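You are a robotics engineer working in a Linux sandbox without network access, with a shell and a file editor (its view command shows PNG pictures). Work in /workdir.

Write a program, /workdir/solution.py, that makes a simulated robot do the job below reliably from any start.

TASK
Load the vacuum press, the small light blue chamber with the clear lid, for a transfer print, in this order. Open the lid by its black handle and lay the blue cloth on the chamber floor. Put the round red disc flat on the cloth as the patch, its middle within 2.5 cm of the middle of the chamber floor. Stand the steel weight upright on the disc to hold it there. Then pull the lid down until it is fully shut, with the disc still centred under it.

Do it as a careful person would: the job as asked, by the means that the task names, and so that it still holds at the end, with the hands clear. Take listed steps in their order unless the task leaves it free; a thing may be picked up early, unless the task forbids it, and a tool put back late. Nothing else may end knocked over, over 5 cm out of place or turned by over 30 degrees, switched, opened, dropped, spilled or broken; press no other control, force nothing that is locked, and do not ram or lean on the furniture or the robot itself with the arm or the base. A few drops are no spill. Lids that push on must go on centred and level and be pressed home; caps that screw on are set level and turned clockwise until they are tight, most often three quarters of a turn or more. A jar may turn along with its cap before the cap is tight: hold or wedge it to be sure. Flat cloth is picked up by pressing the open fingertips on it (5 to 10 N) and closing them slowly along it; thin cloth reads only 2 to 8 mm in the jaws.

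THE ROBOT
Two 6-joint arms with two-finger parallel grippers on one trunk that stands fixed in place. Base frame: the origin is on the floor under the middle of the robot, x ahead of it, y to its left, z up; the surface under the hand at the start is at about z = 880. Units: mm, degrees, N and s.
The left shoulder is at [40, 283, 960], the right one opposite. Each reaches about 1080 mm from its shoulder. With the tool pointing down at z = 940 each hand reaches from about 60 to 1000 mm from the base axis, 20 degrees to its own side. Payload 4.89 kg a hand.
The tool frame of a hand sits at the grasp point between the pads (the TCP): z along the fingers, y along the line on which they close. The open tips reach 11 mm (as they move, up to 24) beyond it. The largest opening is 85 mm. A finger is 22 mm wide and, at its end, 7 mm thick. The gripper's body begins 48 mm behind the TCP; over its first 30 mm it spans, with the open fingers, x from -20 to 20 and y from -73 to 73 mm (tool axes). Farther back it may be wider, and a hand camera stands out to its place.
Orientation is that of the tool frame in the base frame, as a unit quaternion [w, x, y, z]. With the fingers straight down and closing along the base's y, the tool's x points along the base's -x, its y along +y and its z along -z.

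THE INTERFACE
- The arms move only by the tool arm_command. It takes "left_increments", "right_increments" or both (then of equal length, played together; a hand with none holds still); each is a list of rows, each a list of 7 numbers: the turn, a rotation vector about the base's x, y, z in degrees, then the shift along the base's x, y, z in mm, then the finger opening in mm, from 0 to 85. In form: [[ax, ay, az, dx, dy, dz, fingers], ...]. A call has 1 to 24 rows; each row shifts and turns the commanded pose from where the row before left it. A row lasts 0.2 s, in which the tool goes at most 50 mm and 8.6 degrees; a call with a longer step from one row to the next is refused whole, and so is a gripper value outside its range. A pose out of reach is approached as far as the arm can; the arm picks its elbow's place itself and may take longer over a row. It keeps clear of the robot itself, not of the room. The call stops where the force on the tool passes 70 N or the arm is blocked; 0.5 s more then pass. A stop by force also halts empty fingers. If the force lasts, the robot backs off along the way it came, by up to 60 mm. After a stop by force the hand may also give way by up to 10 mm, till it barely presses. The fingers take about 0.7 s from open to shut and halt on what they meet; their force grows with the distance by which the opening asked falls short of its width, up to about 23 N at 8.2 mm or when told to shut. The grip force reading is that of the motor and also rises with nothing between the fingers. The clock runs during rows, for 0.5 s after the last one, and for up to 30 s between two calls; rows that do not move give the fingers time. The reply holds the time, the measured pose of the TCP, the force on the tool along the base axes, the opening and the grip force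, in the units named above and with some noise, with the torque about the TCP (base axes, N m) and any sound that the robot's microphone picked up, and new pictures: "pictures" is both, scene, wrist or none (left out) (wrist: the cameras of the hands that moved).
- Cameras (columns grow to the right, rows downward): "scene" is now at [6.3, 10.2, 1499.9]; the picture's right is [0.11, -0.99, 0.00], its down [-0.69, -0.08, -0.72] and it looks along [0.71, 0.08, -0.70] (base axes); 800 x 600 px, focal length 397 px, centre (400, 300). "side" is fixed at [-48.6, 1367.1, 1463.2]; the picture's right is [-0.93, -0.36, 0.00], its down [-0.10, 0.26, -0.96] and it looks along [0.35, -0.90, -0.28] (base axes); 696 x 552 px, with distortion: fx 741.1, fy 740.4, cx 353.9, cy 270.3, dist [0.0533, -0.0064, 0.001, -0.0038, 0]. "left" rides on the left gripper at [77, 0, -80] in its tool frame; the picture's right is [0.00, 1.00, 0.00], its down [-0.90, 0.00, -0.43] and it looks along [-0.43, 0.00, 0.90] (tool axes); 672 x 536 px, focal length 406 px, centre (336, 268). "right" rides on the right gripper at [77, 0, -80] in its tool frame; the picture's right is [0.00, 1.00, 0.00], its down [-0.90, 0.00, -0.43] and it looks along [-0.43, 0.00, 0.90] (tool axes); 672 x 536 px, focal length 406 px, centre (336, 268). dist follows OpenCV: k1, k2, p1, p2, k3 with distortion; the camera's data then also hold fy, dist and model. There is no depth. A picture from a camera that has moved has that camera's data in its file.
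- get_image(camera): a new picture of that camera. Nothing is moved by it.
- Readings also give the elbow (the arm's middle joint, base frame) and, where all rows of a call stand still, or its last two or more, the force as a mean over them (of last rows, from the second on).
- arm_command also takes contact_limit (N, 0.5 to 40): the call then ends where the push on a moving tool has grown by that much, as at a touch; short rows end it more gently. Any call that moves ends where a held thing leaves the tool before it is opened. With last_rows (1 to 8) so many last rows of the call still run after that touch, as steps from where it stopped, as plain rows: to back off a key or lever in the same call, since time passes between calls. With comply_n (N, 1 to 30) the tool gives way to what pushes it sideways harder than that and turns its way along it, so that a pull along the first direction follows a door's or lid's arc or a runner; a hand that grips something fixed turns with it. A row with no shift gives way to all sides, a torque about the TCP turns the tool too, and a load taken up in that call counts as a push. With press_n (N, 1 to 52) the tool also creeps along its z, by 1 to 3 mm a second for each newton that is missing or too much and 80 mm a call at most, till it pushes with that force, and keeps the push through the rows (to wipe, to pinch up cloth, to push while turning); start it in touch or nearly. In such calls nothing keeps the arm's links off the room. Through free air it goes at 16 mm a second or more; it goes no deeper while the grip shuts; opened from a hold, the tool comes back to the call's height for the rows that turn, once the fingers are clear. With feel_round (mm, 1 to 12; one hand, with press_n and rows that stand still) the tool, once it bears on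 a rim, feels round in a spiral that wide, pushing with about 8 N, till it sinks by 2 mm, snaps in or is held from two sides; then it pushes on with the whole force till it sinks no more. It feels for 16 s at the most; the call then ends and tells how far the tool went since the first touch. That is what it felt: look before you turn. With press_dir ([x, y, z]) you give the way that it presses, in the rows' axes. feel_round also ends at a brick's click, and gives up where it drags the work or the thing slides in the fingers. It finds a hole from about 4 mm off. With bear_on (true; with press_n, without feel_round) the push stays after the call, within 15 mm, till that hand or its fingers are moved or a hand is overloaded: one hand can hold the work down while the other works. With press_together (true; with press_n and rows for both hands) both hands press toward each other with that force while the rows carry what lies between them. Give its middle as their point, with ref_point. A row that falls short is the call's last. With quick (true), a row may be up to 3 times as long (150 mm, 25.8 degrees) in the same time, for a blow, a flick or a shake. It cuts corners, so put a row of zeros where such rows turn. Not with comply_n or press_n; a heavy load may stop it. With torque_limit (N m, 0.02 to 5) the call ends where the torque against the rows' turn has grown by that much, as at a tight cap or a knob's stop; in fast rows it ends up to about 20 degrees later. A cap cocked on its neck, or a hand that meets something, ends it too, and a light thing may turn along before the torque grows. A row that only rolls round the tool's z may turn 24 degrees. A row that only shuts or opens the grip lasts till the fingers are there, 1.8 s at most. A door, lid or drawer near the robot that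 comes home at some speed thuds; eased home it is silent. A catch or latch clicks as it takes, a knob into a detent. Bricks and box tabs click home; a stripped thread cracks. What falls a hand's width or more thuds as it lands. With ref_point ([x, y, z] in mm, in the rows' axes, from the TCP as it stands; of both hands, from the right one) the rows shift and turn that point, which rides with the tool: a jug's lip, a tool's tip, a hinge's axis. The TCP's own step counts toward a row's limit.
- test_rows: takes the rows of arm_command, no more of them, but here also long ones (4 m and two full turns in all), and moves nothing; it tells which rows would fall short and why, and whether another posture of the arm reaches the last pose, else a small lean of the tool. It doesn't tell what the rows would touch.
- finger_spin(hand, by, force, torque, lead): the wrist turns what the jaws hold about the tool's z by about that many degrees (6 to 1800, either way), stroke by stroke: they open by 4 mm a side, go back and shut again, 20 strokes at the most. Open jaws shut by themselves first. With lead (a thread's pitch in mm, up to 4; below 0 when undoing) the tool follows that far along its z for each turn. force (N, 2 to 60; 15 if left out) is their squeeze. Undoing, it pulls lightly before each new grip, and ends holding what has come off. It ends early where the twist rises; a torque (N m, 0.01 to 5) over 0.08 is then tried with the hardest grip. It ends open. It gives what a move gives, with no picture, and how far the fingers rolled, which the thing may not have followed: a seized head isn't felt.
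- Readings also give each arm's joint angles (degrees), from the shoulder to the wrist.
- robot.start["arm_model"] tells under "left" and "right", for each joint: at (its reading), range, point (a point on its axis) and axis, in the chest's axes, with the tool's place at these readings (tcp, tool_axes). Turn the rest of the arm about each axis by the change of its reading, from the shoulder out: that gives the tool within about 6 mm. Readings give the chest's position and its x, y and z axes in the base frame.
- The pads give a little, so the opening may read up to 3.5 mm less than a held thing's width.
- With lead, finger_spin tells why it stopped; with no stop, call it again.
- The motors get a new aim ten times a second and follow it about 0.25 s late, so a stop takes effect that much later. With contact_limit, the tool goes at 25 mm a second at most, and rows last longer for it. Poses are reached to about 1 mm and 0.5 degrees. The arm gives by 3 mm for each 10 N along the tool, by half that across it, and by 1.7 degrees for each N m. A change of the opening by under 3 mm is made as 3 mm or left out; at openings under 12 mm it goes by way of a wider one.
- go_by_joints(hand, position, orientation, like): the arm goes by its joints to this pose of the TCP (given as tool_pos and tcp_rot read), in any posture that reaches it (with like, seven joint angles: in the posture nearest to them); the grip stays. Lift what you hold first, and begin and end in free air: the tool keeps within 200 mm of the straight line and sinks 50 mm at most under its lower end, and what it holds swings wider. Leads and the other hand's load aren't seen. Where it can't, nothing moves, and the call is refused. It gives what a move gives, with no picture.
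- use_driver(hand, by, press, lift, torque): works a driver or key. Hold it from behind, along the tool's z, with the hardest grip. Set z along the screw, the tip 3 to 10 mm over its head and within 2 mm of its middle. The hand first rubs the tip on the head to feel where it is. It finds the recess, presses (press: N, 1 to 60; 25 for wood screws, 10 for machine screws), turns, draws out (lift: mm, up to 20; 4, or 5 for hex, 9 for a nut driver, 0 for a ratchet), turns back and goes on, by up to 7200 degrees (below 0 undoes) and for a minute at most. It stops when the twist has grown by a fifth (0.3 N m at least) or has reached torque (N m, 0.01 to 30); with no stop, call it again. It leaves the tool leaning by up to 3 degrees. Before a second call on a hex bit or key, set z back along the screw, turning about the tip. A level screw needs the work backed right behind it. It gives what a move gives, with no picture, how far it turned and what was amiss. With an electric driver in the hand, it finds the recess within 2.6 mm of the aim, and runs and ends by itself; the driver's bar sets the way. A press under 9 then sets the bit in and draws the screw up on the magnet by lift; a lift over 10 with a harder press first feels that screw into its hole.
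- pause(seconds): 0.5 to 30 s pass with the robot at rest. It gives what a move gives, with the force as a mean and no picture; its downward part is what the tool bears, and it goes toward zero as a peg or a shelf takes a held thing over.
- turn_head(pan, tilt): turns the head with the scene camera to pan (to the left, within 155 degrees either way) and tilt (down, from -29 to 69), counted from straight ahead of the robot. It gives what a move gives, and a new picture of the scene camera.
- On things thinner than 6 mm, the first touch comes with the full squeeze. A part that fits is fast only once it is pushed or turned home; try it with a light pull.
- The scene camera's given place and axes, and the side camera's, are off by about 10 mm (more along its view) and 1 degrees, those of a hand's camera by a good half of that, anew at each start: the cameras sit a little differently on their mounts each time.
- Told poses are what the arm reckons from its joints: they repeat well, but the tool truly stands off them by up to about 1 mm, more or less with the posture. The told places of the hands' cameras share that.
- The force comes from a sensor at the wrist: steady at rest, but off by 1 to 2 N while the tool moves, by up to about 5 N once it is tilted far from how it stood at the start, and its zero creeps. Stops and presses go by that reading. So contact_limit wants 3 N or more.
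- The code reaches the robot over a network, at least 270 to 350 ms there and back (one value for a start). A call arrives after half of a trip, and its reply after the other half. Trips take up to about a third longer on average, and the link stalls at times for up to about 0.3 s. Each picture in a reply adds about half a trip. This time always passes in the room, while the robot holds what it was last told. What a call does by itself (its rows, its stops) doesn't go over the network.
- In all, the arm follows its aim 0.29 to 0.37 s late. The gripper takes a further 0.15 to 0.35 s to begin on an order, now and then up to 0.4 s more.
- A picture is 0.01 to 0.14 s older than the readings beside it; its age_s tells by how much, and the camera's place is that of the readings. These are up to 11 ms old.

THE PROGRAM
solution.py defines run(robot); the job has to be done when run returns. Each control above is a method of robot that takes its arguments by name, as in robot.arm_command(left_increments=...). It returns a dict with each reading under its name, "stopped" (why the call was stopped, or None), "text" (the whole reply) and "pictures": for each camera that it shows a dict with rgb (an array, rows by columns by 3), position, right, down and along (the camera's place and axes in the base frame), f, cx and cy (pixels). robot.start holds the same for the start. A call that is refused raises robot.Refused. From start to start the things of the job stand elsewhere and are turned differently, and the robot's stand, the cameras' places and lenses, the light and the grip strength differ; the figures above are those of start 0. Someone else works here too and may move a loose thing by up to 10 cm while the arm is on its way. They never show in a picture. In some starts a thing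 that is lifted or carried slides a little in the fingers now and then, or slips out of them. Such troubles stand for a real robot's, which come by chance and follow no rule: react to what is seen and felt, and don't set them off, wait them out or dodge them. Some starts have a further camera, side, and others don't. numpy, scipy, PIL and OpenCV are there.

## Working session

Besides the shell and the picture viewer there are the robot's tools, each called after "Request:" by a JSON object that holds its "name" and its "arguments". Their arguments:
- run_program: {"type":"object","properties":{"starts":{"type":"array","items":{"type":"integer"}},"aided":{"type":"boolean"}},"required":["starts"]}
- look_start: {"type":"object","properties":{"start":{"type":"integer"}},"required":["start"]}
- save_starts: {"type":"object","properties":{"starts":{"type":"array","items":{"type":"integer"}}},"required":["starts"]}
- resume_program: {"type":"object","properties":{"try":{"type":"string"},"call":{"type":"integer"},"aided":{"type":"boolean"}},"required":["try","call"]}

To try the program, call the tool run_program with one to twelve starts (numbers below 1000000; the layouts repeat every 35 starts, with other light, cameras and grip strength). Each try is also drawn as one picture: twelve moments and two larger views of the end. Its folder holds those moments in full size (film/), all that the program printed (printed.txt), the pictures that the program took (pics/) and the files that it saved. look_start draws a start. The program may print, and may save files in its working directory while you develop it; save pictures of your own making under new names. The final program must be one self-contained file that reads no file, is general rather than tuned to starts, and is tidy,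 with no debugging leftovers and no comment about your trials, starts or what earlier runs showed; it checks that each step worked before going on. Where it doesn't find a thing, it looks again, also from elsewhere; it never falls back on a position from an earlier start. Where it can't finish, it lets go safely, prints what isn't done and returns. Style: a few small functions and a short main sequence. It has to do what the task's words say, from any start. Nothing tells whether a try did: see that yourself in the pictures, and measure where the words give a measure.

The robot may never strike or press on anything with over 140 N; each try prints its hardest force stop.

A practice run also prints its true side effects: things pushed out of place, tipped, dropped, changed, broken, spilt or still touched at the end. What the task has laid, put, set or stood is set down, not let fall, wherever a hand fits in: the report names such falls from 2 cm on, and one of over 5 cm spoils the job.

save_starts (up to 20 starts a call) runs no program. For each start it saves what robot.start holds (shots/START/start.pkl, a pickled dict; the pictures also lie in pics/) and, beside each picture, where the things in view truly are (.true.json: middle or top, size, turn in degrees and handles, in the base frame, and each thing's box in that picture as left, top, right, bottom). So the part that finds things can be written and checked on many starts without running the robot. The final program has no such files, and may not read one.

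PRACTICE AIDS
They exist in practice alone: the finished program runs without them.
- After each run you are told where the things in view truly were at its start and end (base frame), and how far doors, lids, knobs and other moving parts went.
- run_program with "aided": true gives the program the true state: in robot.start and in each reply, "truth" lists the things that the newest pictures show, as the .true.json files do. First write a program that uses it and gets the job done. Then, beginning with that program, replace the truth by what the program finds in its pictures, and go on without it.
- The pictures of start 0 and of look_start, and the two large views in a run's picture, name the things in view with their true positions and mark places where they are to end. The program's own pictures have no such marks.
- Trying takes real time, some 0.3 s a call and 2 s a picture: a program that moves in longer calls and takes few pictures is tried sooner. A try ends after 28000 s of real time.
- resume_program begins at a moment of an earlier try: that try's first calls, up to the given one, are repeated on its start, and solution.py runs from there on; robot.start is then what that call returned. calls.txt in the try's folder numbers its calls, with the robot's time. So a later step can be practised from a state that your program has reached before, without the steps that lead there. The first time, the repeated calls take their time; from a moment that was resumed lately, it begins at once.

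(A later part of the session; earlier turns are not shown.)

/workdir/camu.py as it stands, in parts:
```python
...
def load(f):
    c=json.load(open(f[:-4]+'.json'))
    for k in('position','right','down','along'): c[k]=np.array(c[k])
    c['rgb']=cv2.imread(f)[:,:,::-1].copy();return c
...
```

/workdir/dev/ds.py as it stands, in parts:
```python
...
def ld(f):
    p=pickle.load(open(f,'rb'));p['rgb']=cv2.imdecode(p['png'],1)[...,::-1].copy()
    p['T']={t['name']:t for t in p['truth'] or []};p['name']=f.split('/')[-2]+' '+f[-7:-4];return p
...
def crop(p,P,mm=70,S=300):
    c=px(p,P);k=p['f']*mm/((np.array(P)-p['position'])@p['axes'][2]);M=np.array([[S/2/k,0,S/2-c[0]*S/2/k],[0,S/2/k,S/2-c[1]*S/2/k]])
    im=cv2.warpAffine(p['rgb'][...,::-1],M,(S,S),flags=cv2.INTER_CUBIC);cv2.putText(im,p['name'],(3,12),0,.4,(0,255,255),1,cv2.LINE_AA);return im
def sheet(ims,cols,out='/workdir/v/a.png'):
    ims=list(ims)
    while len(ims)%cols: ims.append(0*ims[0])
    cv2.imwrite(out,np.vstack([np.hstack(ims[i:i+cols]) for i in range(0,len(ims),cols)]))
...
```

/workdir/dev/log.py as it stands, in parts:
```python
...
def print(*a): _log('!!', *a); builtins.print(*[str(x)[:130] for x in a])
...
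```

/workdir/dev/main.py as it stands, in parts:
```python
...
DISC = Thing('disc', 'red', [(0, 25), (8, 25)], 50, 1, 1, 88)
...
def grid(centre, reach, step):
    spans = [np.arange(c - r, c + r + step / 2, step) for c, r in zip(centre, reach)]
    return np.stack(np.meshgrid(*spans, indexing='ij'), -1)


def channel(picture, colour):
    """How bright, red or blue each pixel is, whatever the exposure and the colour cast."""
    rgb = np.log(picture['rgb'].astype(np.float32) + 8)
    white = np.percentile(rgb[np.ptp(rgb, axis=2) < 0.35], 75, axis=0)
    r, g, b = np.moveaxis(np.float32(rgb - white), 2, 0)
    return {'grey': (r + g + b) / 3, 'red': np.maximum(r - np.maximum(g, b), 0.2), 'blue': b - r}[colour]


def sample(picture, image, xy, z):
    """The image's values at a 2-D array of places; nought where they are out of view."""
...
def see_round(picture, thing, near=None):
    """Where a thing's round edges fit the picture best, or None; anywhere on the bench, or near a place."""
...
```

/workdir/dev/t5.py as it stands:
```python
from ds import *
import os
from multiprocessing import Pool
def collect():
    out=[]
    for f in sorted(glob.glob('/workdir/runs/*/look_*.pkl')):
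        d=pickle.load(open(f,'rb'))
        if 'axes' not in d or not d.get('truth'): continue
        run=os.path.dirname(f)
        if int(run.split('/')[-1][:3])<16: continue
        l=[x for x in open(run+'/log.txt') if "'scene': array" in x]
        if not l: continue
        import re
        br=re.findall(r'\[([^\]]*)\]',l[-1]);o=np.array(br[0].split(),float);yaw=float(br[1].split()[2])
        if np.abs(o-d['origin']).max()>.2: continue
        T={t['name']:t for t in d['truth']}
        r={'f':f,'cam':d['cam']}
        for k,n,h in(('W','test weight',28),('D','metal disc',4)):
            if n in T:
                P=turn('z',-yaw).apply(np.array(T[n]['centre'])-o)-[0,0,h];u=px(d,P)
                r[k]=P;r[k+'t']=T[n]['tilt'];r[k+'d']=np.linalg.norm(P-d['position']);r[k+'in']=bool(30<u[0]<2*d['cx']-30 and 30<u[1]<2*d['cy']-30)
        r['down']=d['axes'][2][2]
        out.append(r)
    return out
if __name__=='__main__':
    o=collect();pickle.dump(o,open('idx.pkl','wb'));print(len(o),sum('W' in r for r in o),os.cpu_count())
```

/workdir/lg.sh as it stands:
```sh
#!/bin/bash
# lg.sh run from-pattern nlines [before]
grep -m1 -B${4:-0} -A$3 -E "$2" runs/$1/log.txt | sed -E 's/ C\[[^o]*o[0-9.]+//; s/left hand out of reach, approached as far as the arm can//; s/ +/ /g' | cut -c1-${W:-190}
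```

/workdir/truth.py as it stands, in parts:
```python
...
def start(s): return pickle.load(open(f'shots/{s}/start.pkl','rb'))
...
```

Request:
{"name": "run_program", "arguments": {"starts": [12,14,15,16,17,18,20,21,22,24,26,30], "aided": true}}

```text
start 12: the program ran to its end; ended at 268 s after 97 calls; force stops 0; side effects: none; picture: runs/023_start12/film.png
truly, at the start (base frame, mm): vacuum chamber lid middle [566.0, 157.0, 975.0], turned to -0.0 degrees (shut 0.0, open 100.0); lens cloth middle [337.0, 162.0, 881.0], its own corners [[444.0, 65.0, 884.0], [436.0, 263.0, 881.0], [237.0, 255.0, 881.0], [246.0, 59.0, 882.0]], 100% lying open; vacuum chamber floor top [568.0, 157.0, 900.0], turned -90.0 degrees; metal disc middle [341.0, -118.0, 884.0], turned 115.0 degrees; test weight middle [259.0, 559.0, 908.0], turned 135.0 degrees; vent valve middle [568.0, -30.0, 1072.0], turned to 0.0 degrees (shut 0.0, open 90.0); vacuum pump switch middle [437.0, -30.0, 925.0], turned to 0.0 degrees (shut 0.0, open 90.0)
truly, at the end (base frame, mm): vacuum chamber lid middle [566.0, 157.0, 975.0], turned to -0.0 degrees (shut 0.0, open 100.0); lens cloth middle [602.0, 153.0, 905.0], its own corners [[492.0, 73.0, 901.0], [533.0, 247.0, 927.0], [639.0, 236.0, 903.0], [627.0, 70.0, 936.0]], 71% lying open; vacuum chamber floor top [568.0, 157.0, 900.0], turned -90.0 degrees; metal disc middle [568.0, 156.0, 904.0], turned 116.0 degrees; test weight middle [570.0, 155.0, 936.0], turned 135.0 degrees; curing oven door middle [461.0, -370.0, 1032.0], turned to 0.0 degrees (shut 0.0, open 115.0); vent valve middle [568.0, -30.0, 1072.0], turned to 0.0 degrees (shut 0.0, open 90.0); oven temperature dial middle [437.0, -570.0, 1050.0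], turned to 0.0 degrees (shut 0.0, open 120.0); torque arm middle [518.0, 599.0, 986.0], turned to -0.0 degrees (shut 0.0, open 25.0); vacuum pump switch middle [437.0, -30.0, 925.0], turned to 0.0 degrees (shut 0.0, open 90.0)
truly, parts that move: vacuum chamber lid turns from 0 (shut) to 100 (open) degrees: -0 at the start, -0 to 83.4 on the way, -0 at the end; vent valve turns from 0 (shut) to 90 (open) degrees: 0 at the start, 0 to 0 on the way, 0 at the end; vacuum pump switch turns from 0 (shut) to 90 (open) degrees: 0 at the start, 0 to 0 on the way, 0 at the end; torque arm turns from 0 (shut) to 25 (open) degrees: -0 at the start, -0 to -0 on the way, -0 at the end; curing oven door turns from 0 (shut) to 115 (open) degrees: 0 at the start, 0 to 0 on the way, 0 at the end; oven temperature dial turns from 0 (shut) to 120 (open) degrees: 0 at the start, 0 to 0 on the way, 0 at the end; torque checker zero button slides from 0 (shut) to 4 (open) mm: -0 at the start, -0 to -0 on the way, -0 at the end; torque checker power switch turns from 0 (shut) to 90 (open) degrees: -0 at the start, -0 to -0 on the way, -0 at the end
The press is loaded and shut.

start 14: the program ran to its end; ended at 318 s after 120 calls; force stops 0; side effects: none; picture: runs/023_start14/film.png
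truly, at the start (base frame, mm): vacuum chamber lid middle [566.0, 157.0, 975.0], turned to -0.0 degrees (shut 0.0, open 100.0); lens cloth middle [337.0, 162.0, 881.0], its own corners [[444.0, 65.0, 884.0], [436.0, 263.0, 881.0], [237.0, 255.0, 881.0], [246.0, 59.0, 882.0]], 100% lying open; vacuum chamber floor top [568.0, 157.0, 900.0], turned -90.0 degrees; metal disc middle [343.0, -204.0, 884.0], turned -77.0 degrees; test weight middle [319.0, 301.0, 908.0], turned 58.0 degrees; curing oven door middle [461.0, -370.0, 1032.0], turned to 0.0 degrees (shut 0.0, open 115.0); vent valve middle [568.0, -30.0, 1072.0], turned to 0.0 degrees (shut 0.0, open 90.0); oven temperature dial middle [437.0, -570.0, 1050.0], turned to 0.0 degrees (shut 0.0, open 120.0); parts bin middle [788.0, 310.0, 1500.0], turned -90.0 degrees; vacuum pump switch middle [437.0, -30.0, 925.0], turned to 0.0 degrees (shut 0.0, open 90.0); curing oven power switch middle [437.0, -570.0, 950.0], turned to 0.0 degrees (shut 0.0, open 90.0)
truly, at the end (base frame, mm): vacuum chamber lid middle [566.0, 157.0, 975.0], turned to -0.0 degrees (shut 0.0, open 100.0); lens cloth middle [595.0, 157.0, 905.0], its own corners [[494.0, 70.0, 901.0], [511.0, 247.0, 921.0], [639.0, 244.0, 911.0], [628.0, 68.0, 931.0]], 73% lying open; vacuum chamber floor top [568.0, 157.0, 900.0], turned -90.0 degrees; metal disc middle [570.0, 158.0, 905.0], turned -81.0 degrees; test weight middle [568.0, 158.0, 937.0], turned -4.0 degrees; curing oven door middle [461.0, -370.0, 1032.0], turned to 0.0 degrees (shut 0.0, open 115.0); vent valve middle [568.0, -30.0, 1072.0], turned to 0.0 degrees (shut 0.0, open 90.0); torque arm middle [518.0, 599.0, 986.0], turned to -0.0 degrees (shut 0.0, open 25.0); oven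 temperature dial middle [437.0, -570.0, 1050.0], turned to 0.0 degrees (shut 0.0, open 120.0); vacuum pump switch middle [437.0, -30.0, 925.0], turned to 0.0 degrees (shut 0.0, open 90.0)
truly, parts that move: vacuum chamber lid turns from 0 (shut) to 100 (open) degrees: -0 at the start, -0 to 84.2 on the way, -0 at the end; curing oven door turns from 0 (shut) to 115 (open) degrees: 0 at the start, 0 to 0 on the way, 0 at the end; vent valve turns from 0 (shut) to 90 (open) degrees: 0 at the start, 0 to 0 on the way, 0 at the end; oven temperature dial turns from 0 (shut) to 120 (open) degrees: 0 at the start, 0 to 0 on the way, 0 at the end; vacuum pump switch turns from 0 (shut) to 90 (open) degrees: 0 at the start, 0 to 0 on the way, 0 at the end; curing oven power switch turns from 0 (shut) to 90 (open) degrees: 0 at the start, 0 to 0 on the way, 0 at the end; torque arm turns from 0 (shut) to 25 (open) degrees: -0 at the start, -0 to -0 on the way, -0 at the end; torque checker zero button slides from 0 (shut) to 4 (open) mm: -0 at the start, -0 to -0 on the way, -0 at the end
lay_disc: stopped in row 5 (right hand): the held thing left the tool; the commanded pose is now the measured one
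stand_weight: stopped in row 8 (left hand): the held thing left the tool; the commanded pose is now the measured one
The press is loaded and shut.

start 15: the program ran to its end; ended at 263 s after 96 calls; force stops 0; side effects: none; picture: runs/023_start15/film.png
truly, at the start (base frame, mm): vacuum chamber lid middle [566.0, 108.0, 975.0], turned to -0.0 degrees (shut 0.0, open 100.0); lens cloth middle [337.0, 112.0, 881.0], its own corners [[444.0, 16.0, 884.0], [436.0, 213.0, 881.0], [237.0, 205.0, 881.0], [246.0, 9.0, 882.0]], 100% lying open; vacuum chamber floor top [568.0, 108.0, 900.0], turned -90.0 degrees; metal disc middle [282.0, -17.0, 884.0], turned 58.0 degrees; test weight middle [375.0, 370.0, 908.0], turned -75.0 degrees; vent valve middle [568.0, -80.0, 1072.0], turned to 0.0 degrees (shut 0.0, open 90.0); vacuum pump switch middle [437.0, -80.0, 925.0], turned to 0.0 degrees (shut 0.0, open 90.0); curing oven door middle [462.0, -420.0, 1032.0], turned to 0.0 degrees (shut 0.0, open 115.0); torque arm middle [518.0, 549.0, 986.0], turned to -0.0 degrees (shut 0.0, open 25.0)
truly, at the end (base frame, mm): vacuum chamber lid middle [566.0, 108.0, 975.0], turned to -0.0 degrees (shut 0.0, open 100.0); lens cloth middle [598.0, 99.0, 905.0], its own corners [[497.0, 19.0, 903.0], [513.0, 197.0, 902.0], [636.0, 188.0, 903.0], [625.0, 19.0, 939.0]], 71% lying open; vacuum chamber floor top [568.0, 108.0, 900.0], turned -90.0 degrees; metal disc middle [567.0, 109.0, 905.0], turned 59.0 degrees; test weight middle [567.0, 109.0, 937.0], turned -76.0 degrees; curing oven door middle [462.0, -420.0, 1032.0], turned to 0.0 degrees (shut 0.0, open 115.0); vent valve middle [568.0, -80.0, 1072.0], turned to 0.0 degrees (shut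 0.0, open 90.0); torque arm middle [518.0, 549.0, 986.0], turned to -0.0 degrees (shut 0.0, open 25.0); vacuum pump switch middle [437.0, -80.0, 925.0], turned to 0.0 degrees (shut 0.0, open 90.0)
truly, parts that move: vacuum chamber lid turns from 0 (shut) to 100 (open) degrees: -0 at the start, -0 to 85.1 on the way, -0 at the end; vent valve turns from 0 (shut) to 90 (open) degrees: 0 at the start, 0 to 0 on the way, 0 at the end; vacuum pump switch turns from 0 (shut) to 90 (open) degrees: 0 at the start, 0 to 0 on the way, 0 at the end; curing oven door turns from 0 (shut) to 115 (open) degrees: 0 at the start, 0 to 0 on the way, 0 at the end; torque arm turns from 0 (shut) to 25 (open) degrees: -0 at the start, -0 to -0 on the way, -0 at the end; torque checker zero button slides from 0 (shut) to 4 (open) mm: -0 at the start, -0 to -0 on the way, -0 at the end; torque checker power switch turns from 0 (shut) to 90 (open) degrees: -0 at the start, -0 to -0 on the way, -0 at the end; weights drawer slides from 0 (shut) to 382 (open) mm: 0 at the start, 0 to 0 on the way, 0 at the end
The press is loaded and shut.

start 16: the program ran to its end; ended at 269 s after 96 calls; force stops 0; side effects: none; picture: runs/023_start16/film.png
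truly, at the start (base frame, mm): vacuum chamber lid middle [616.0, 108.0, 975.0], turned to -0.0 degrees (shut 0.0, open 100.0); lens cloth middle [387.0, 112.0, 881.0], its own corners [[494.0, 16.0, 884.0], [486.0, 213.0, 881.0], [287.0, 205.0, 881.0], [296.0, 9.0, 882.0]], 100% lying open; vacuum chamber floor top [618.0, 108.0, 900.0], turned -90.0 degrees; metal disc middle [322.0, -79.0, 884.0], turned -33.0 degrees; test weight middle [462.0, 331.0, 908.0], turned 28.0 degrees; vent valve middle [618.0, -80.0, 1072.0], turned to 0.0 degrees (shut 0.0, open 90.0); vacuum pump switch middle [487.0, -80.0, 925.0], turned to 0.0 degrees (shut 0.0, open 90.0)
truly, at the end (base frame, mm): vacuum chamber lid middle [616.0, 108.0, 975.0], turned to -0.0 degrees (shut 0.0, open 100.0); lens cloth middle [648.0, 98.0, 905.0], its own corners [[545.0, 18.0, 908.0], [562.0, 197.0, 902.0], [695.0, 187.0, 907.0], [675.0, 20.0, 936.0]], 71% lying open; vacuum chamber floor top [618.0, 108.0, 900.0], turned -90.0 degrees; metal disc middle [618.0, 109.0, 905.0], turned -30.0 degrees; test weight middle [620.0, 109.0, 937.0], turned 27.0 degrees; curing oven door middle [512.0, -420.0, 1032.0], turned to 0.0 degrees (shut 0.0, open 115.0); vent valve middle [618.0, -80.0, 1072.0], turned to 0.0 degrees (shut 0.0, open 90.0); oven temperature dial middle [487.0, -620.0, 1050.0], turned to 0.0 degrees (shut 0.0, open 120.0); torque arm middle [568.0, 549.0, 986.0], turned to -0.0 degrees (shut 0.0, open 25.0); vacuum pump switch middle [487.0, -80.0, 925.0], turned to 0.0 degrees (shut 0.0, open 90.0)
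truly, parts that move: vacuum chamber lid turns from 0 (shut) to 100 (open) degrees: -0 at the start, -0 to 83.4 on the way, -0 at the end; vent valve turns from 0 (shut) to 90 (open) degrees: 0 at the start, 0 to 0 on the way, 0 at the end; vacuum pump switch turns from 0 (shut) to 90 (open) degrees: 0 at the start, 0 to 0 on the way, 0 at the end; torque arm turns from 0 (shut) to 25 (open) degrees: -0 at the start, -0 to -0 on the way, -0 at the end; curing oven door turns from 0 (shut) to 115 (open) degrees: 0 at the start, 0 to 0 on the way, 0 at the end; oven temperature dial turns from 0 (shut) to 120 (open) degrees: 0 at the start, 0 to 0 on the way, 0 at the end; torque checker zero button slides from 0 (shut) to 4 (open) mm: -0 at the start, -0 to -0 on the way, -0 at the end; torque checker power switch turns from 0 (shut) to 90 (open) degrees: -0 at the start, -0 to -0 on the way, -0 at the end
The press is loaded and shut.

start 17: the program ran to its end; ended at 274 s after 96 calls; force stops 0; side effects: none; picture: runs/023_start17/film.png
truly, at the start (base frame, mm): vacuum chamber lid middle [566.0, 157.0, 975.0], turned to -0.0 degrees (shut 0.0, open 100.0); lens cloth middle [337.0, 162.0, 881.0], its own corners [[444.0, 65.0, 884.0], [436.0, 263.0, 881.0], [237.0, 255.0, 881.0], [246.0, 59.0, 882.0]], 100% lying open; vacuum chamber floor top [568.0, 157.0, 900.0], turned -90.0 degrees; metal disc middle [365.0, -205.0, 884.0], turned -12.0 degrees; test weight middle [370.0, 335.0, 908.0], turned -177.0 degrees; vent valve middle [568.0, -30.0, 1072.0], turned to 0.0 degrees (shut 0.0, open 90.0); vacuum pump switch middle [437.0, -30.0, 925.0], turned to 0.0 degrees (shut 0.0, open 90.0); curing oven door middle [461.0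, -370.0, 1032.0], turned to 0.0 degrees (shut 0.0, open 115.0)
truly, at the end (base frame, mm): vacuum chamber lid middle [566.0, 157.0, 975.0], turned to -0.0 degrees (shut 0.0, open 100.0); lens cloth middle [595.0, 151.0, 905.0], its own corners [[497.0, 69.0, 903.0], [507.0, 247.0, 908.0], [633.0, 244.0, 909.0], [626.0, 68.0, 934.0]], 72% lying open; vacuum chamber floor top [568.0, 157.0, 900.0], turned -90.0 degrees; metal disc middle [567.0, 158.0, 905.0], turned -10.0 degrees; test weight middle [567.0, 161.0, 937.0], turned -178.0 degrees; curing oven door middle [461.0, -370.0, 1032.0], turned to 0.0 degrees (shut 0.0, open 115.0); vent valve middle [568.0, -30.0, 1072.0], turned to 0.0 degrees (shut 0.0, open 90.0); oven temperature dial middle [437.0, -570.0, 1050.0], turned to 0.0 degrees (shut 0.0, open 120.0); torque arm middle [518.0, 599.0, 986.0], turned to -0.0 degrees (shut 0.0, open 25.0); vacuum pump switch middle [437.0, -30.0, 925.0], turned to 0.0 degrees (shut 0.0, open 90.0)
truly, parts that move: vacuum chamber lid turns from 0 (shut) to 100 (open) degrees: -0 at the start, -0 to 83.7 on the way, -0 at the end; vent valve turns from 0 (shut) to 90 (open) degrees: 0 at the start, 0 to 0 on the way, 0 at the end; vacuum pump switch turns from 0 (shut) to 90 (open) degrees: 0 at the start, 0 to 0 on the way, 0 at the end; curing oven door turns from 0 (shut) to 115 (open) degrees: 0 at the start, 0 to 0 on the way, 0 at the end; torque arm turns from 0 (shut) to 25 (open) degrees: -0 at the start, -0 to -0 on the way, -0 at the end; oven temperature dial turns from 0 (shut) to 120 (open) degrees: 0 at the start, 0 to 0 on the way, 0 at the end; torque checker zero button slides from 0 (shut) to 4 (open) mm: -0 at the start, -0 to -0 on the way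, -0 at the end; torque checker power switch turns from 0 (shut) to 90 (open) degrees: -0 at the start, -0 to -0 on the way, -0 at the end
The press is loaded and shut.

start 18: the program ran to its end; ended at 282 s after 105 calls; force stops 0; side effects: none; picture: runs/023_start18/film.png
truly, at the start (base frame, mm): vacuum chamber lid middle [616.0, 108.0, 975.0], turned to -0.0 degrees (shut 0.0, open 100.0); lens cloth middle [387.0, 112.0, 881.0], its own corners [[494.0, 15.0, 884.0], [486.0, 213.0, 881.0], [287.0, 205.0, 881.0], [296.0, 9.0, 882.0]], 100% lying open; vacuum chamber floor top [618.0, 108.0, 900.0], turned -90.0 degrees; metal disc middle [332.0, -93.0, 884.0], turned 73.0 degrees; test weight middle [341.0, 473.0, 908.0], turned 38.0 degrees; vent valve middle [618.0, -80.0, 1072.0], turned to 0.0 degrees (shut 0.0, open 90.0); vacuum pump switch middle [487.0, -80.0, 925.0], turned to 0.0 degrees (shut 0.0, open 90.0)
truly, at the end (base frame, mm): vacuum chamber lid middle [616.0, 108.0, 975.0], turned to -0.0 degrees (shut 0.0, open 100.0); lens cloth middle [646.0, 99.0, 905.0], its own corners [[544.0, 19.0, 903.0], [558.0, 197.0, 902.0], [696.0, 190.0, 903.0], [671.0, 19.0, 935.0]], 73% lying open; vacuum chamber floor top [618.0, 108.0, 900.0], turned -90.0 degrees; metal disc middle [618.0, 107.0, 905.0], turned 79.0 degrees; test weight middle [619.0, 106.0, 937.0], turned 39.0 degrees; curing oven door middle [511.0, -420.0, 1032.0], turned to 0.0 degrees (shut 0.0, open 115.0); vent valve middle [618.0, -80.0, 1072.0], turned to 0.0 degrees (shut 0.0, open 90.0); torque arm middle [568.0, 549.0, 986.0], turned to -0.0 degrees (shut 0.0, open 25.0); oven temperature dial middle [487.0, -620.0, 1050.0], turned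 to 0.0 degrees (shut 0.0, open 120.0); vacuum pump switch middle [487.0, -80.0, 925.0], turned to 0.0 degrees (shut 0.0, open 90.0)
truly, parts that move: vacuum chamber lid turns from 0 (shut) to 100 (open) degrees: -0 at the start, -0 to 83.9 on the way, -0 at the end; vent valve turns from 0 (shut) to 90 (open) degrees: 0 at the start, 0 to 0 on the way, 0 at the end; vacuum pump switch turns from 0 (shut) to 90 (open) degrees: 0 at the start, 0 to 0 on the way, 0 at the end; torque arm turns from 0 (shut) to 25 (open) degrees: -0 at the start, -0 to -0 on the way, -0 at the end; curing oven door turns from 0 (shut) to 115 (open) degrees: 0 at the start, 0 to 0 on the way, 0 at the end; oven temperature dial turns from 0 (shut) to 120 (open) degrees: 0 at the start, 0 to 0 on the way, 0 at the end; torque checker zero button slides from 0 (shut) to 4 (open) mm: -0 at the start, -0 to -0 on the way, -0 at the end; torque checker power switch turns from 0 (shut) to 90 (open) degrees: -0 at the start, -0 to -0 on the way, -0 at the end
lay_disc: the disc has been moved
The press is loaded and shut.

start 20: the program ran to its end; ended at 585 s after 250 calls; force stops 0; side effects: weight tipped; picture: runs/023_start20/film.png
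truly, at the start (base frame, mm): vacuum chamber lid middle [566.0, 108.0, 975.0], turned to -0.0 degrees (shut 0.0, open 100.0); lens cloth middle [337.0, 112.0, 881.0], its own corners [[444.0, 16.0, 884.0], [436.0, 213.0, 881.0], [237.0, 205.0, 881.0], [246.0, 9.0, 882.0]], 100% lying open; vacuum chamber floor top [568.0, 108.0, 900.0], turned -90.0 degrees; metal disc middle [334.0, -110.0, 884.0], turned -135.0 degrees; test weight middle [411.0, 317.0, 908.0], turned -66.0 degrees; vent valve middle [568.0, -80.0, 1072.0], turned to 0.0 degrees (shut 0.0, open 90.0); vacuum pump switch middle [437.0, -80.0, 925.0], turned to 0.0 degrees (shut 0.0, open 90.0); curing oven door middle [462.0, -420.0, 1032.0], turned to 0.0 degrees (shut 0.0, open 115.0)
truly, at the end (base frame, mm): vacuum chamber lid middle [665.0, 108.0, 1096.0], turned to 85.3 degrees (shut 0.0, open 100.0); lens cloth middle [601.0, 97.0, 906.0], its own corners [[498.0, 20.0, 903.0], [517.0, 197.0, 903.0], [635.0, 184.0, 902.0], [629.0, 20.0, 940.0]], 70% lying open; vacuum chamber floor top [568.0, 108.0, 900.0], turned -90.0 degrees; metal disc middle [568.0, 108.0, 905.0], turned -135.0 degrees; test weight middle [364.0, 66.0, 903.0], turned -29.0 degrees; curing oven door middle [462.0, -420.0, 1032.0], turned to 0.0 degrees (shut 0.0, open 115.0); vent valve middle [568.0, -80.0, 1072.0], turned to 0.0 degrees (shut 0.0, open 90.0); oven temperature dial middle [437.0, -620.0, 1050.0], turned to 0.0 degrees (shut 0.0, open 120.0); torque arm middle [518.0, 549.0, 986.0], turned to -0.0 degrees (shut 0.0, open 25.0); vacuum pump switch middle [437.0, -80.0, 925.0], turned to 0.0 degrees (shut 0.0, open 90.0)
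truly, parts that move: vacuum chamber lid turns from 0 (shut) to 100 (open) degrees: -0 at the start, -0 to 85.3 on the way, 85.3 at the end; vent valve turns from 0 (shut) to 90 (open) degrees: 0 at the start, 0 to 0 on the way, 0 at the end; vacuum pump switch turns from 0 (shut) to 90 (open) degrees: 0 at the start, 0 to 0 on the way, 0 at the end; curing oven door turns from 0 (shut) to 115 (open) degrees: 0 at the start, 0 to 0 on the way, 0 at the end; torque arm turns from 0 (shut) to 25 (open) degrees: -0 at the start, -0 to -0 on the way, -0 at the end; oven temperature dial turns from 0 (shut) to 120 (open) degrees: 0 at the start, 0 to 0 on the way, 0 at the end; torque checker zero button slides from 0 (shut) to 4 (open) mm: -0 at the start, -0 to -0 on the way, -0 at the end; torque checker power switch turns from 0 (shut) to 90 (open) degrees: -0 at the start, -0 to -0 on the way, -0 at the end
lay_disc: the disc has been moved
stand_weight: stopped in row 12 (left hand): the held thing left the tool; the commanded pose is now the measured one
stand_weight: stopped in row 8 (left hand): the held thing left the tool; the commanded pose is now the measured one
stand_weight: the weight is not in sight
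stand_weight: the weight is not in sight
stand_weight: the weight is not in sight
stand_weight: the weight is not in sight
stand_weight: the weight is not in sight
stand_weight: the weight is not in sight
Not done: stand_weight, shut_lid, check_stack, let_go

start 21: the program ran to its end; ended at 295 s after 123 calls; force stops 0; side effects: none; picture: runs/023_start21/film.png
truly, at the start (base frame, mm): vacuum chamber lid middle [566.0, 158.0, 975.0], turned to -0.0 degrees (shut 0.0, open 100.0); lens cloth middle [337.0, 162.0, 881.0], its own corners [[444.0, 66.0, 884.0], [436.0, 263.0, 881.0], [237.0, 255.0, 881.0], [246.0, 59.0, 882.0]], 100% lying open; vacuum chamber floor top [568.0, 158.0, 900.0], turned -90.0 degrees; metal disc middle [301.0, -120.0, 884.0], turned 157.0 degrees; test weight middle [446.0, 450.0, 908.0], turned 35.0 degrees; vent valve middle [568.0, -30.0, 1072.0], turned to 0.0 degrees (shut 0.0, open 90.0); vacuum pump switch middle [437.0, -30.0, 925.0], turned to 0.0 degrees (shut 0.0, open 90.0); curing oven door middle [462.0, -370.0, 1032.0], turned to 0.0 degrees (shut 0.0, open 115.0); parts bin middle [788.0, 310.0, 1500.0], turned -90.0 degrees
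truly, at the end (base frame, mm): vacuum chamber lid middle [660.0, 158.0, 1095.0], turned to 82.9 degrees (shut 0.0, open 100.0); lens cloth middle [593.0, 150.0, 905.0], its own corners [[491.0, 69.0, 903.0], [507.0, 247.0, 906.0], [640.0, 242.0, 903.0], [619.0, 69.0, 936.0]], 73% lying open; vacuum chamber floor top [568.0, 158.0, 900.0], turned -90.0 degrees; metal disc middle [568.0, 158.0, 905.0], turned 153.0 degrees; test weight middle [493.0, 430.0, 908.0], turned 32.0 degrees; curing oven door middle [462.0, -370.0, 1032.0], turned to 0.0 degrees (shut 0.0, open 115.0); vent valve middle [568.0, -30.0, 1072.0], turned to 0.0 degrees (shut 0.0, open 90.0); oven temperature dial middle [437.0, -570.0, 1050.0], turned to 0.0 degrees (shut 0.0, open 120.0); torque arm middle [518.0, 599.0, 986.0], turned to -0.0 degrees (shut 0.0, open 25.0); vacuum pump switch middle [437.0, -30.0, 925.0], turned to 0.0 degrees (shut 0.0, open 90.0)
truly, parts that move: vacuum chamber lid turns from 0 (shut) to 100 (open) degrees: -0 at the start, -0 to 82.9 on the way, 82.9 at the end; vent valve turns from 0 (shut) to 90 (open) degrees: 0 at the start, 0 to 0 on the way, 0 at the end; vacuum pump switch turns from 0 (shut) to 90 (open) degrees: 0 at the start, 0 to 0 on the way, 0 at the end; curing oven door turns from 0 (shut) to 115 (open) degrees: 0 at the start, 0 to 0 on the way, 0 at the end; torque arm turns from 0 (shut) to 25 (open) degrees: -0 at the start, -0 to -0 on the way, -0 at the end; oven temperature dial turns from 0 (shut) to 120 (open) degrees: 0 at the start, 0 to 0 on the way, 0 at the end; torque checker zero button slides from 0 (shut) to 4 (open) mm: -0 at the start, -0 to -0 on the way, -0 at the end; torque checker power switch turns from 0 (shut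) to 90 (open) degrees: -0 at the start, -0 to -0 on the way, -0 at the end
stand_weight: the weight has been moved
stand_weight: there is no room for the hand at the weight
stand_weight: there is no room for the hand at the weight
stand_weight: there is no room for the hand at the weight
stand_weight: there is no room for the hand at the weight
stand_weight: there is no room for the hand at the weight
stand_weight: there is no room for the hand at the weight
stand_weight: there is no room for the hand at the weight
Not done: stand_weight, shut_lid, check_stack, let_go

start 22: the program ran to its end; ended at 265 s after 95 calls; force stops 0; side effects: none; picture: runs/023_start22/film.png
truly, at the start (base frame, mm): vacuum chamber lid middle [566.0, 157.0, 975.0], turned to -0.0 degrees (shut 0.0, open 100.0); lens cloth middle [337.0, 162.0, 881.0], its own corners [[444.0, 65.0, 884.0], [436.0, 263.0, 881.0], [237.0, 255.0, 881.0], [246.0, 59.0, 882.0]], 100% lying open; vacuum chamber floor top [568.0, 157.0, 900.0], turned -90.0 degrees; metal disc middle [347.0, -37.0, 884.0], turned -99.0 degrees; test weight middle [318.0, 464.0, 908.0], turned -105.0 degrees; vent valve middle [568.0, -30.0, 1072.0], turned to 0.0 degrees (shut 0.0, open 90.0); vacuum pump switch middle [437.0, -30.0, 925.0], turned to 0.0 degrees (shut 0.0, open 90.0); curing oven door middle [461.0, -370.0, 1032.0], turned to 0.0 degrees (shut 0.0, open 115.0); parts bin middle [788.0, 310.0, 1500.0], turned -90.0 degrees
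truly, at the end (base frame, mm): vacuum chamber lid middle [566.0, 157.0, 975.0], turned to -0.0 degrees (shut 0.0, open 100.0); lens cloth middle [596.0, 155.0, 905.0], its own corners [[490.0, 70.0, 901.0], [520.0, 247.0, 926.0], [641.0, 243.0, 907.0], [625.0, 68.0, 932.0]], 72% lying open; vacuum chamber floor top [568.0, 157.0, 900.0], turned -90.0 degrees; metal disc middle [569.0, 158.0, 905.0], turned -99.0 degrees; test weight middle [567.0, 158.0, 937.0], turned -105.0 degrees; curing oven door middle [461.0, -370.0, 1032.0], turned to 0.0 degrees (shut 0.0, open 115.0); vent valve middle [568.0, -30.0, 1072.0], turned to 0.0 degrees (shut 0.0, open 90.0); oven temperature dial middle [437.0, -570.0, 1050.0], turned to 0.0 degrees (shut 0.0, open 120.0); torque arm middle [518.0, 599.0, 986.0], turned to -0.0 degrees (shut 0.0, open 25.0); vacuum pump switch middle [437.0, -30.0, 925.0], turned to 0.0 degrees (shut 0.0, open 90.0)
truly, parts that move: vacuum chamber lid turns from 0 (shut) to 100 (open) degrees: -0 at the start, -0 to 84.1 on the way, -0 at the end; vent valve turns from 0 (shut) to 90 (open) degrees: 0 at the start, 0 to 0 on the way, 0 at the end; vacuum pump switch turns from 0 (shut) to 90 (open) degrees: 0 at the start, 0 to 0 on the way, 0 at the end; curing oven door turns from 0 (shut) to 115 (open) degrees: 0 at the start, 0 to 0 on the way, 0 at the end; torque arm turns from 0 (shut) to 25 (open) degrees: -0 at the start, -0 to -0 on the way, -0 at the end; oven temperature dial turns from 0 (shut) to 120 (open) degrees: 0 at the start, 0 to 0 on the way, 0 at the end; torque checker zero button slides from 0 (shut) to 4 (open) mm: -0 at the start, -0 to -0 on the way, -0 at the end; torque checker power switch turns from 0 (shut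) to 90 (open) degrees: -0 at the start, -0 to -0 on the way, -0 at the end
The press is loaded and shut.

start 24: the program ran to its end; ended at 294 s after 106 calls; force stops 0; side effects: none; picture: runs/023_start24/film.png
truly, at the start (base frame, mm): vacuum chamber lid middle [616.0, 158.0, 975.0], turned to -0.0 degrees (shut 0.0, open 100.0); lens cloth middle [387.0, 162.0, 881.0], its own corners [[494.0, 66.0, 884.0], [486.0, 263.0, 881.0], [287.0, 255.0, 881.0], [296.0, 59.0, 882.0]], 100% lying open; vacuum chamber floor top [618.0, 158.0, 900.0], turned -90.0 degrees; metal disc middle [390.0, 7.0, 884.0], turned -68.0 degrees; test weight middle [344.0, 610.0, 908.0], turned -80.0 degrees; vent valve middle [618.0, -30.0, 1072.0], turned to 0.0 degrees (shut 0.0, open 90.0); vacuum pump switch middle [487.0, -30.0, 925.0], turned to 0.0 degrees (shut 0.0, open 90.0); curing oven door middle [512.0, -370.0, 1032.0], turned to 0.0 degrees (shut 0.0, open 115.0)
truly, at the end (base frame, mm): vacuum chamber lid middle [616.0, 158.0, 975.0], turned to -0.0 degrees (shut 0.0, open 100.0); lens cloth middle [646.0, 149.0, 905.0], its own corners [[543.0, 69.0, 904.0], [564.0, 247.0, 902.0], [685.0, 239.0, 903.0], [673.0, 68.0, 948.0]], 70% lying open; vacuum chamber floor top [618.0, 158.0, 900.0], turned -90.0 degrees; metal disc middle [619.0, 156.0, 905.0], turned -65.0 degrees; test weight middle [619.0, 155.0, 937.0], turned -82.0 degrees; curing oven door middle [512.0, -370.0, 1032.0], turned to 0.0 degrees (shut 0.0, open 115.0); vent valve middle [618.0, -30.0, 1072.0], turned to 0.0 degrees (shut 0.0, open 90.0); torque arm middle [568.0, 599.0, 986.0], turned to -0.0 degrees (shut 0.0, open 25.0); vacuum pump switch middle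 [487.0, -30.0, 925.0], turned to 0.0 degrees (shut 0.0, open 90.0)
truly, parts that move: vacuum chamber lid turns from 0 (shut) to 100 (open) degrees: -0 at the start, -0 to 84 on the way, -0 at the end; vent valve turns from 0 (shut) to 90 (open) degrees: 0 at the start, 0 to 0 on the way, 0 at the end; vacuum pump switch turns from 0 (shut) to 90 (open) degrees: 0 at the start, 0 to 0 on the way, 0 at the end; curing oven door turns from 0 (shut) to 115 (open) degrees: 0 at the start, 0 to 0 on the way, 0 at the end; torque arm turns from 0 (shut) to 25 (open) degrees: -0 at the start, -0 to -0 on the way, -0 at the end; torque checker zero button slides from 0 (shut) to 4 (open) mm: -0 at the start, -0 to -0 on the way, -0 at the end; torque checker power switch turns from 0 (shut) to 90 (open) degrees: -0 at the start, -0 to -0 on the way, -0 at the end; weights drawer slides from 0 (shut) to 382 (open) mm: 0 at the start, 0 to 0 on the way, 0 at the end
lay_disc: the disc has been moved
The press is loaded and shut.

start 26: the program ran to its end; ended at 298 s after 107 calls; force stops 0; side effects: none; picture: runs/023_start26/film.png
truly, at the start (base frame, mm): vacuum chamber lid middle [616.0, 108.0, 975.0], turned to -0.0 degrees (shut 0.0, open 100.0); lens cloth middle [387.0, 112.0, 881.0], its own corners [[494.0, 16.0, 884.0], [486.0, 213.0, 881.0], [287.0, 205.0, 881.0], [296.0, 9.0, 882.0]], 100% lying open; vacuum chamber floor top [618.0, 108.0, 900.0], turned -90.0 degrees; metal disc middle [339.0, -101.0, 884.0], turned -170.0 degrees; test weight middle [335.0, 355.0, 908.0], turned 163.0 degrees; vent valve middle [618.0, -80.0, 1072.0], turned to 0.0 degrees (shut 0.0, open 90.0); vacuum pump switch middle [487.0, -80.0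, 925.0], turned to 0.0 degrees (shut 0.0, open 90.0); curing oven door middle [512.0, -420.0, 1032.0], turned to 0.0 degrees (shut 0.0, open 115.0)
truly, at the end (base frame, mm): vacuum chamber lid middle [616.0, 108.0, 975.0], turned to -0.0 degrees (shut 0.0, open 100.0); lens cloth middle [647.0, 103.0, 905.0], its own corners [[545.0, 21.0, 901.0], [559.0, 197.0, 914.0], [694.0, 193.0, 907.0], [674.0, 18.0, 931.0]], 74% lying open; vacuum chamber floor top [618.0, 108.0, 900.0], turned -90.0 degrees; metal disc middle [616.0, 108.0, 905.0], turned -171.0 degrees; test weight middle [616.0, 107.0, 937.0], turned 134.0 degrees; curing oven door middle [512.0, -420.0, 1032.0], turned to 0.0 degrees (shut 0.0, open 115.0); vent valve middle [618.0, -80.0, 1072.0], turned to 0.0 degrees (shut 0.0, open 90.0); torque arm middle [568.0, 549.0, 986.0], turned to -0.0 degrees (shut 0.0, open 25.0); oven temperature dial middle [487.0, -620.0, 1050.0], turned to 0.0 degrees (shut 0.0, open 120.0); vacuum pump switch middle [487.0, -80.0, 925.0], turned to 0.0 degrees (shut 0.0, open 90.0)
truly, parts that move: vacuum chamber lid turns from 0 (shut) to 100 (open) degrees: -0 at the start, -0 to 83.7 on the way, -0 at the end; vent valve turns from 0 (shut) to 90 (open) degrees: 0 at the start, 0 to 0 on the way, 0 at the end; vacuum pump switch turns from 0 (shut) to 90 (open) degrees: 0 at the start, 0 to 0 on the way, 0 at the end; curing oven door turns from 0 (shut) to 115 (open) degrees: 0 at the start, 0 to 0 on the way, 0 at the end; torque arm turns from 0 (shut) to 25 (open) degrees: -0 at the start, -0 to -0 on the way, -0 at the end; oven temperature dial turns from 0 (shut) to 120 (open) degrees: 0 at the start, 0 to 0 on the way, 0 at the end; torque checker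 zero button slides from 0 (shut) to 4 (open) mm: -0 at the start, -0 to -0 on the way, -0 at the end; torque checker power switch turns from 0 (shut) to 90 (open) degrees: -0 at the start, -0 to -0 on the way, -0 at the end
stand_weight: stopped in row 11 (left hand): the held thing left the tool; the commanded pose is now the measured one
The press is loaded and shut.

start 30: the program ran to its end; ended at 341 s after 141 calls; force stops 0; side effects: none; picture: runs/023_start30/film.png
truly, at the start (base frame, mm): vacuum chamber lid middle [616.0, 108.0, 975.0], turned to -0.0 degrees (shut 0.0, open 100.0); lens cloth middle [387.0, 112.0, 881.0], its own corners [[494.0, 16.0, 884.0], [486.0, 213.0, 881.0], [287.0, 205.0, 881.0], [296.0, 9.0, 882.0]], 100% lying open; vacuum chamber floor top [618.0, 108.0, 900.0], turned -90.0 degrees; metal disc middle [442.0, -152.0, 884.0], turned 127.0 degrees; test weight middle [411.0, 330.0, 908.0], turned 112.0 degrees; vent valve middle [618.0, -80.0, 1072.0], turned to 0.0 degrees (shut 0.0, open 90.0); vacuum pump switch middle [487.0, -80.0, 925.0], turned to 0.0 degrees (shut 0.0, open 90.0); curing oven door middle [512.0, -420.0, 1032.0], turned to 0.0 degrees (shut 0.0, open 115.0)
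truly, at the end (base frame, mm): vacuum chamber lid middle [616.0, 108.0, 975.0], turned to -0.0 degrees (shut 0.0, open 100.0); lens cloth middle [644.0, 100.0, 905.0], its own corners [[542.0, 19.0, 903.0], [558.0, 197.0, 907.0], [696.0, 192.0, 903.0], [668.0, 18.0, 936.0]], 73% lying open; vacuum chamber floor top [618.0, 108.0, 900.0], turned -90.0 degrees; metal disc middle [616.0, 108.0, 904.0], turned 135.0 degrees; test weight middle [616.0, 107.0, 936.0], turned 117.0 degrees; curing oven door middle [512.0, -420.0, 1032.0], turned to 0.0 degrees (shut 0.0, open 115.0); vent valve middle [618.0, -80.0, 1072.0], turned to 0.0 degrees (shut 0.0, open 90.0); torque arm middle [568.0, 549.0, 986.0], turned to -0.0 degrees (shut 0.0, open 25.0); oven temperature dial middle [487.0, -620.0, 1050.0], turned to 0.0 degrees (shut 0.0, open 120.0); vacuum pump switch middle [487.0, -80.0, 925.0], turned to 0.0 degrees (shut 0.0, open 90.0)
truly, parts that move: vacuum chamber lid turns from 0 (shut) to 100 (open) degrees: -0 at the start, -0 to 82.9 on the way, -0 at the end; vent valve turns from 0 (shut) to 90 (open) degrees: 0 at the start, 0 to 0 on the way, 0 at the end; vacuum pump switch turns from 0 (shut) to 90 (open) degrees: 0 at the start, 0 to 0 on the way, 0 at the end; curing oven door turns from 0 (shut) to 115 (open) degrees: 0 at the start, 0 to 0 on the way, 0 at the end; torque arm turns from 0 (shut) to 25 (open) degrees: -0 at the start, -0 to -0 on the way, -0 at the end; oven temperature dial turns from 0 (shut) to 120 (open) degrees: 0 at the start, 0 to 0 on the way, 0 at the end; torque checker zero button slides from 0 (shut) to 4 (open) mm: -0 at the start, -0 to -0 on the way, -0 at the end; torque checker power switch turns from 0 (shut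) to 90 (open) degrees: -0 at the start, -0 to -0 on the way, -0 at the end
lay_disc: the disc has been moved
lay_disc: stopped in row 4 (right hand): the held thing left the tool; the commanded pose is now the measured one
lay_disc: stopped in row 7 (right hand): the held thing left the tool; the commanded pose is now the measured one
The press is loaded and shut.
```

```bash
cd /workdir && grep -n -E 'held thing left' runs/023_start20/log.txt | cut -c1-60; awk '/== stand_weight/{c++} c==1||c==2||(c==3&&n++<6)' runs/023_start20/log.txt | sed -E 's/ C\[[^o]*o[0-9.]+//; s/ +/ /g; s/ J\[[^]]*\]//' | grep -v -E 'reach|see_round' | cut -c1-130; echo; for s in 14 26; do W=120 ./lg.sh 023_start$s 'l n.*held thing left' 9 2 | grep -E 'held|W\[|n1 '; done
```

```text
122:  #84 t219 l n21 [-200.2    0.4   75.8] F[0.5 1.1 0.1] w
123:!! stand_weight: stopped in row 12 (left hand): the held
141:  #96 t244 l n14 [-138.4   -0.5  133.6] F[0.4 0.7 0.3] w
142:!! stand_weight: stopped in row 8 (left hand): the held 
== stand_weight
 #74 t199 l n16 [-229.6 220. 400.3] F[ 0. 0.5 -0.1] w85.3/0.0 
 #76 img scene 
 #77 t205 l n12 [-156. 210.4 160.6] F[-0.3 0.7 -0.2] w85.3/0.1 
 #78 img left 
 #79 t208 l n7 [-158.1 209.8 122.2] F[0.1 0.4 0.9] w85.3/0.1 
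 #80 t210 l n2 [-157.9 209.8 71.3] F[-0.4 1. 0.3] w67.2/0.0 
 #81 img left 
 #82 t214 l n13 [-159.7 209. 7.7] F[0.1 0.7 0.1] w67.2/0.1 conta=6 
 #83 t216 l n1 [-159.7 208.7 7.6] F[0.3 0.3 0.4] w44.7/39.6 
 #84 t219 l n21 [-200.2 0.4 75.8] F[0.5 1.1 0.1] w5.2/1.4 stopped in row 12 (left hand): the held thing left the tool; the command
!! stand_weight: stopped in row 12 (left hand): the held thing left the tool; the commanded pose is now the measured one
== let_go
 #85 t220 l n1 [-200.2 0.3 75.8] F[-0.4 0.7 -0.2] w0.0/32.4 
 #86 t224 l n14 [-230. 219.4 400. ] F[-0.2 0.7 -0.1] w85.3/0.0 
== stand_weight
 #88 img scene W[-216.2 4.5 8. ] t0
 #89 t230 l n13 [-212. 4.5 159.7] F[-0.1 0.5 0.2] w85.3/0.1 
 #90 img left 
 #91 t233 l n5 [-215.4 3.9 122.1] F[-0.3 0.4 0.4] w85.3/0.1 
 #92 t235 l n2 [-214.7 4.9 72. ] F[0.1 0.1 0.5] w67.2/0.1 
 #93 img left 
 #94 t239 l n13 [-216.5 3.3 8.3] F[-0.1 0.5 0. ] w67.2/0.0 conta=6 
 #95 t242 l n1 [-216.4 3.3 8.3] F[0.3 0.5 0.9] w44.7/39.2 
 #96 t244 l n14 [-138.4 -0.5 133.6] F[0.4 0.7 0.3] w0.0/32.2 stopped in row 8 (left hand): the held thing left the tool; the comma
!! stand_weight: stopped in row 8 (left hand): the held thing left the tool; the commanded pose is now the measured one
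== let_go
 #97 t245 l n1 [-138.5 -0.4 133.6] F[0.4 0.9 0.3] w0.0/32.4 
 #98 t249 l n15 [-230.4 220.5 399.6] F[ 0.1 0.6 -0.1] w84.8/0.1 
== stand_weight
 #100 img scene W[-207.3 -40.6 3. ] t90
 #102 img scene 
 #104 img scene 

 #86 t224 l n1 [-250.1 143. 8.5] F[0.4 1.2 0.5] w44.9/38.8 J[ -3 -27 146 119 90 -3] 
!! stand_weight: stopped in row 8 (left hand): the held thing left the tool; the commanded pose is now the measured one
 #88 t227 l n1 [-218.6 1.2 46.5] F[-0.4 0.7 0.5] w0.0/28.4 J[ 22 -10 129 119 90 22] 
 #91 img scene W[-244.2 22.8 8. ] t0
 #73 t203 l n1 [-285.1 246.8 7.1] F[-0.4 0.1 0. ] w45.1/35.5 J[-15 -28 146 119 90 -15] 
!! stand_weight: stopped in row 11 (left hand): the held thing left the tool; the commanded pose is now the measured one
 #75 t207 l n1 [-225.8 19.1 42.6] F[-0.3 -0.1 -0.1] w0.0/28.8 J[ 24 -2 123 121 90 24] 
 #78 img scene W[-249.8 18.8 8. ] t0
```

```bash
cd /workdir/dev && python t5.py && cat > t8.py <<'EOF'
from ds import *
idx=pickle.load(open('idx.pkl','rb'))
def grooves(p,at,s=.5,bl=1,faint=.01):
    spokes=grid((0,0),(22,22),s)
    view=sample(p,channel(p,'grey'),spokes+at[:2],at[2]+8)
    view=cv2.GaussianBlur(view,(0,0),bl)-cv2.GaussianBlur(view,(0,0),3*bl)
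    sl=np.dstack(np.gradient(view,s))@[1,1j];e=sl**2/(abs(sl)**2+faint**2)
    z=spokes@[1,1j];m=(abs(z)>15)&(abs(z)<21)
    return (e*np.exp(-2j*np.angle(z)))[m].real.mean()
res={}
for r in idx:
    if r.get('Din') and r['cam']!='scene' and r['Dd']<300 and r['down']<-.6 and (r['Dt']<5 or r['Dt']>170) and r['W'][2]<0:
        p=ld(r['f']);q=see_round(p,DISC,r['D'])
        if q is None: continue
        k=('flip' if r['Dt']>90 else 'up')+('C' if r['D'][2]>-5 else '')+('near' if r['Dd']<200 else 'mid')
        res.setdefault(k,[]).append([grooves(p,q),grooves(p,q,bl=.7),grooves(p,q,faint=.005),grooves(p,q,faint=.02)])
np.set_printoptions(precision=2)
for k,v in sorted(res.items()): print(k,len(v),np.min(v,0),np.median(v,0),np.max(v,0))
ims=[]
for r in idx:
    if r['Wt']>60 and r.get('Win') and r['cam']!='scene' and r['Wd']<450:
        p=ld(r['f']);ims.append(crop(p,r['W']+[0,0,28],60,300))
print(len(ims));sheet(ims[:3]+ims[-3:],6)
EOF
python t8.py; python - <<'EOF'
import pickle
s=pickle.load(open('/workdir/shots/0/start.pkl','rb'))
for j in s['arm_model']['left']['joints'] if 'joints' in s['arm_model']['left'] else s['arm_model']['left'].items(): print(j)
EOF
```

```text
975 975 2
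flipCmid 17 [-0.03 -0.04 -0.04 -0.01] [ 0. -0.  0.  0.] [0.07 0.02 0.08 0.06]
upCmid 73 [0.46 0.45 0.47 0.45] [0.64 0.6  0.65 0.61] [0.71 0.68 0.72 0.68]
upmid 63 [0.5  0.48 0.52 0.41] [0.7  0.67 0.74 0.63] [0.77 0.72 0.79 0.74]
upnear 52 [0.28 0.28 0.28 0.27] [0.61 0.55 0.63 0.58] [0.74 0.67 0.75 0.71]
33
('at', [8.24, -11.37, 0.0, 78.02, 66.66, 90.01, 8.25])
('range', [[-170.0, 170.0], [-95.0, 112.0], [0.0, 0.0], [2.0, 164.0], [-66.0, 273.0], [-170.0, 170.0], [-175.0, 175.0]])
('point', [[60.0, 420.0, 0.0], [40.2, 283.4, 0.0], [40.2, 283.4, 0.0], [-23.9, 425.1, 416.7], [332.2, 373.5, 572.1], [314.0, 247.8, 572.1], [413.0, 233.5, 472.1]])
('axis', [[0.0, 0.0, -1.0], [0.1432, 0.9897, 0.0], [0.0, 0.0, 0.0], [0.1432, 0.9897, 0.0], [-0.1432, -0.9897, 0.0], [0.9897, -0.1432, 0.0003], [-0.0003, -0.0001, 1.0]])
('slides', [False, False, False, False, False, False, False])
('tcp', [413.1, 233.5, 330.1])
('tool_axes', [[-1.0, -0.0003, -0.0003], [-0.0003, 1.0, 0.0001], [0.0003, 0.0001, -1.0]])
```

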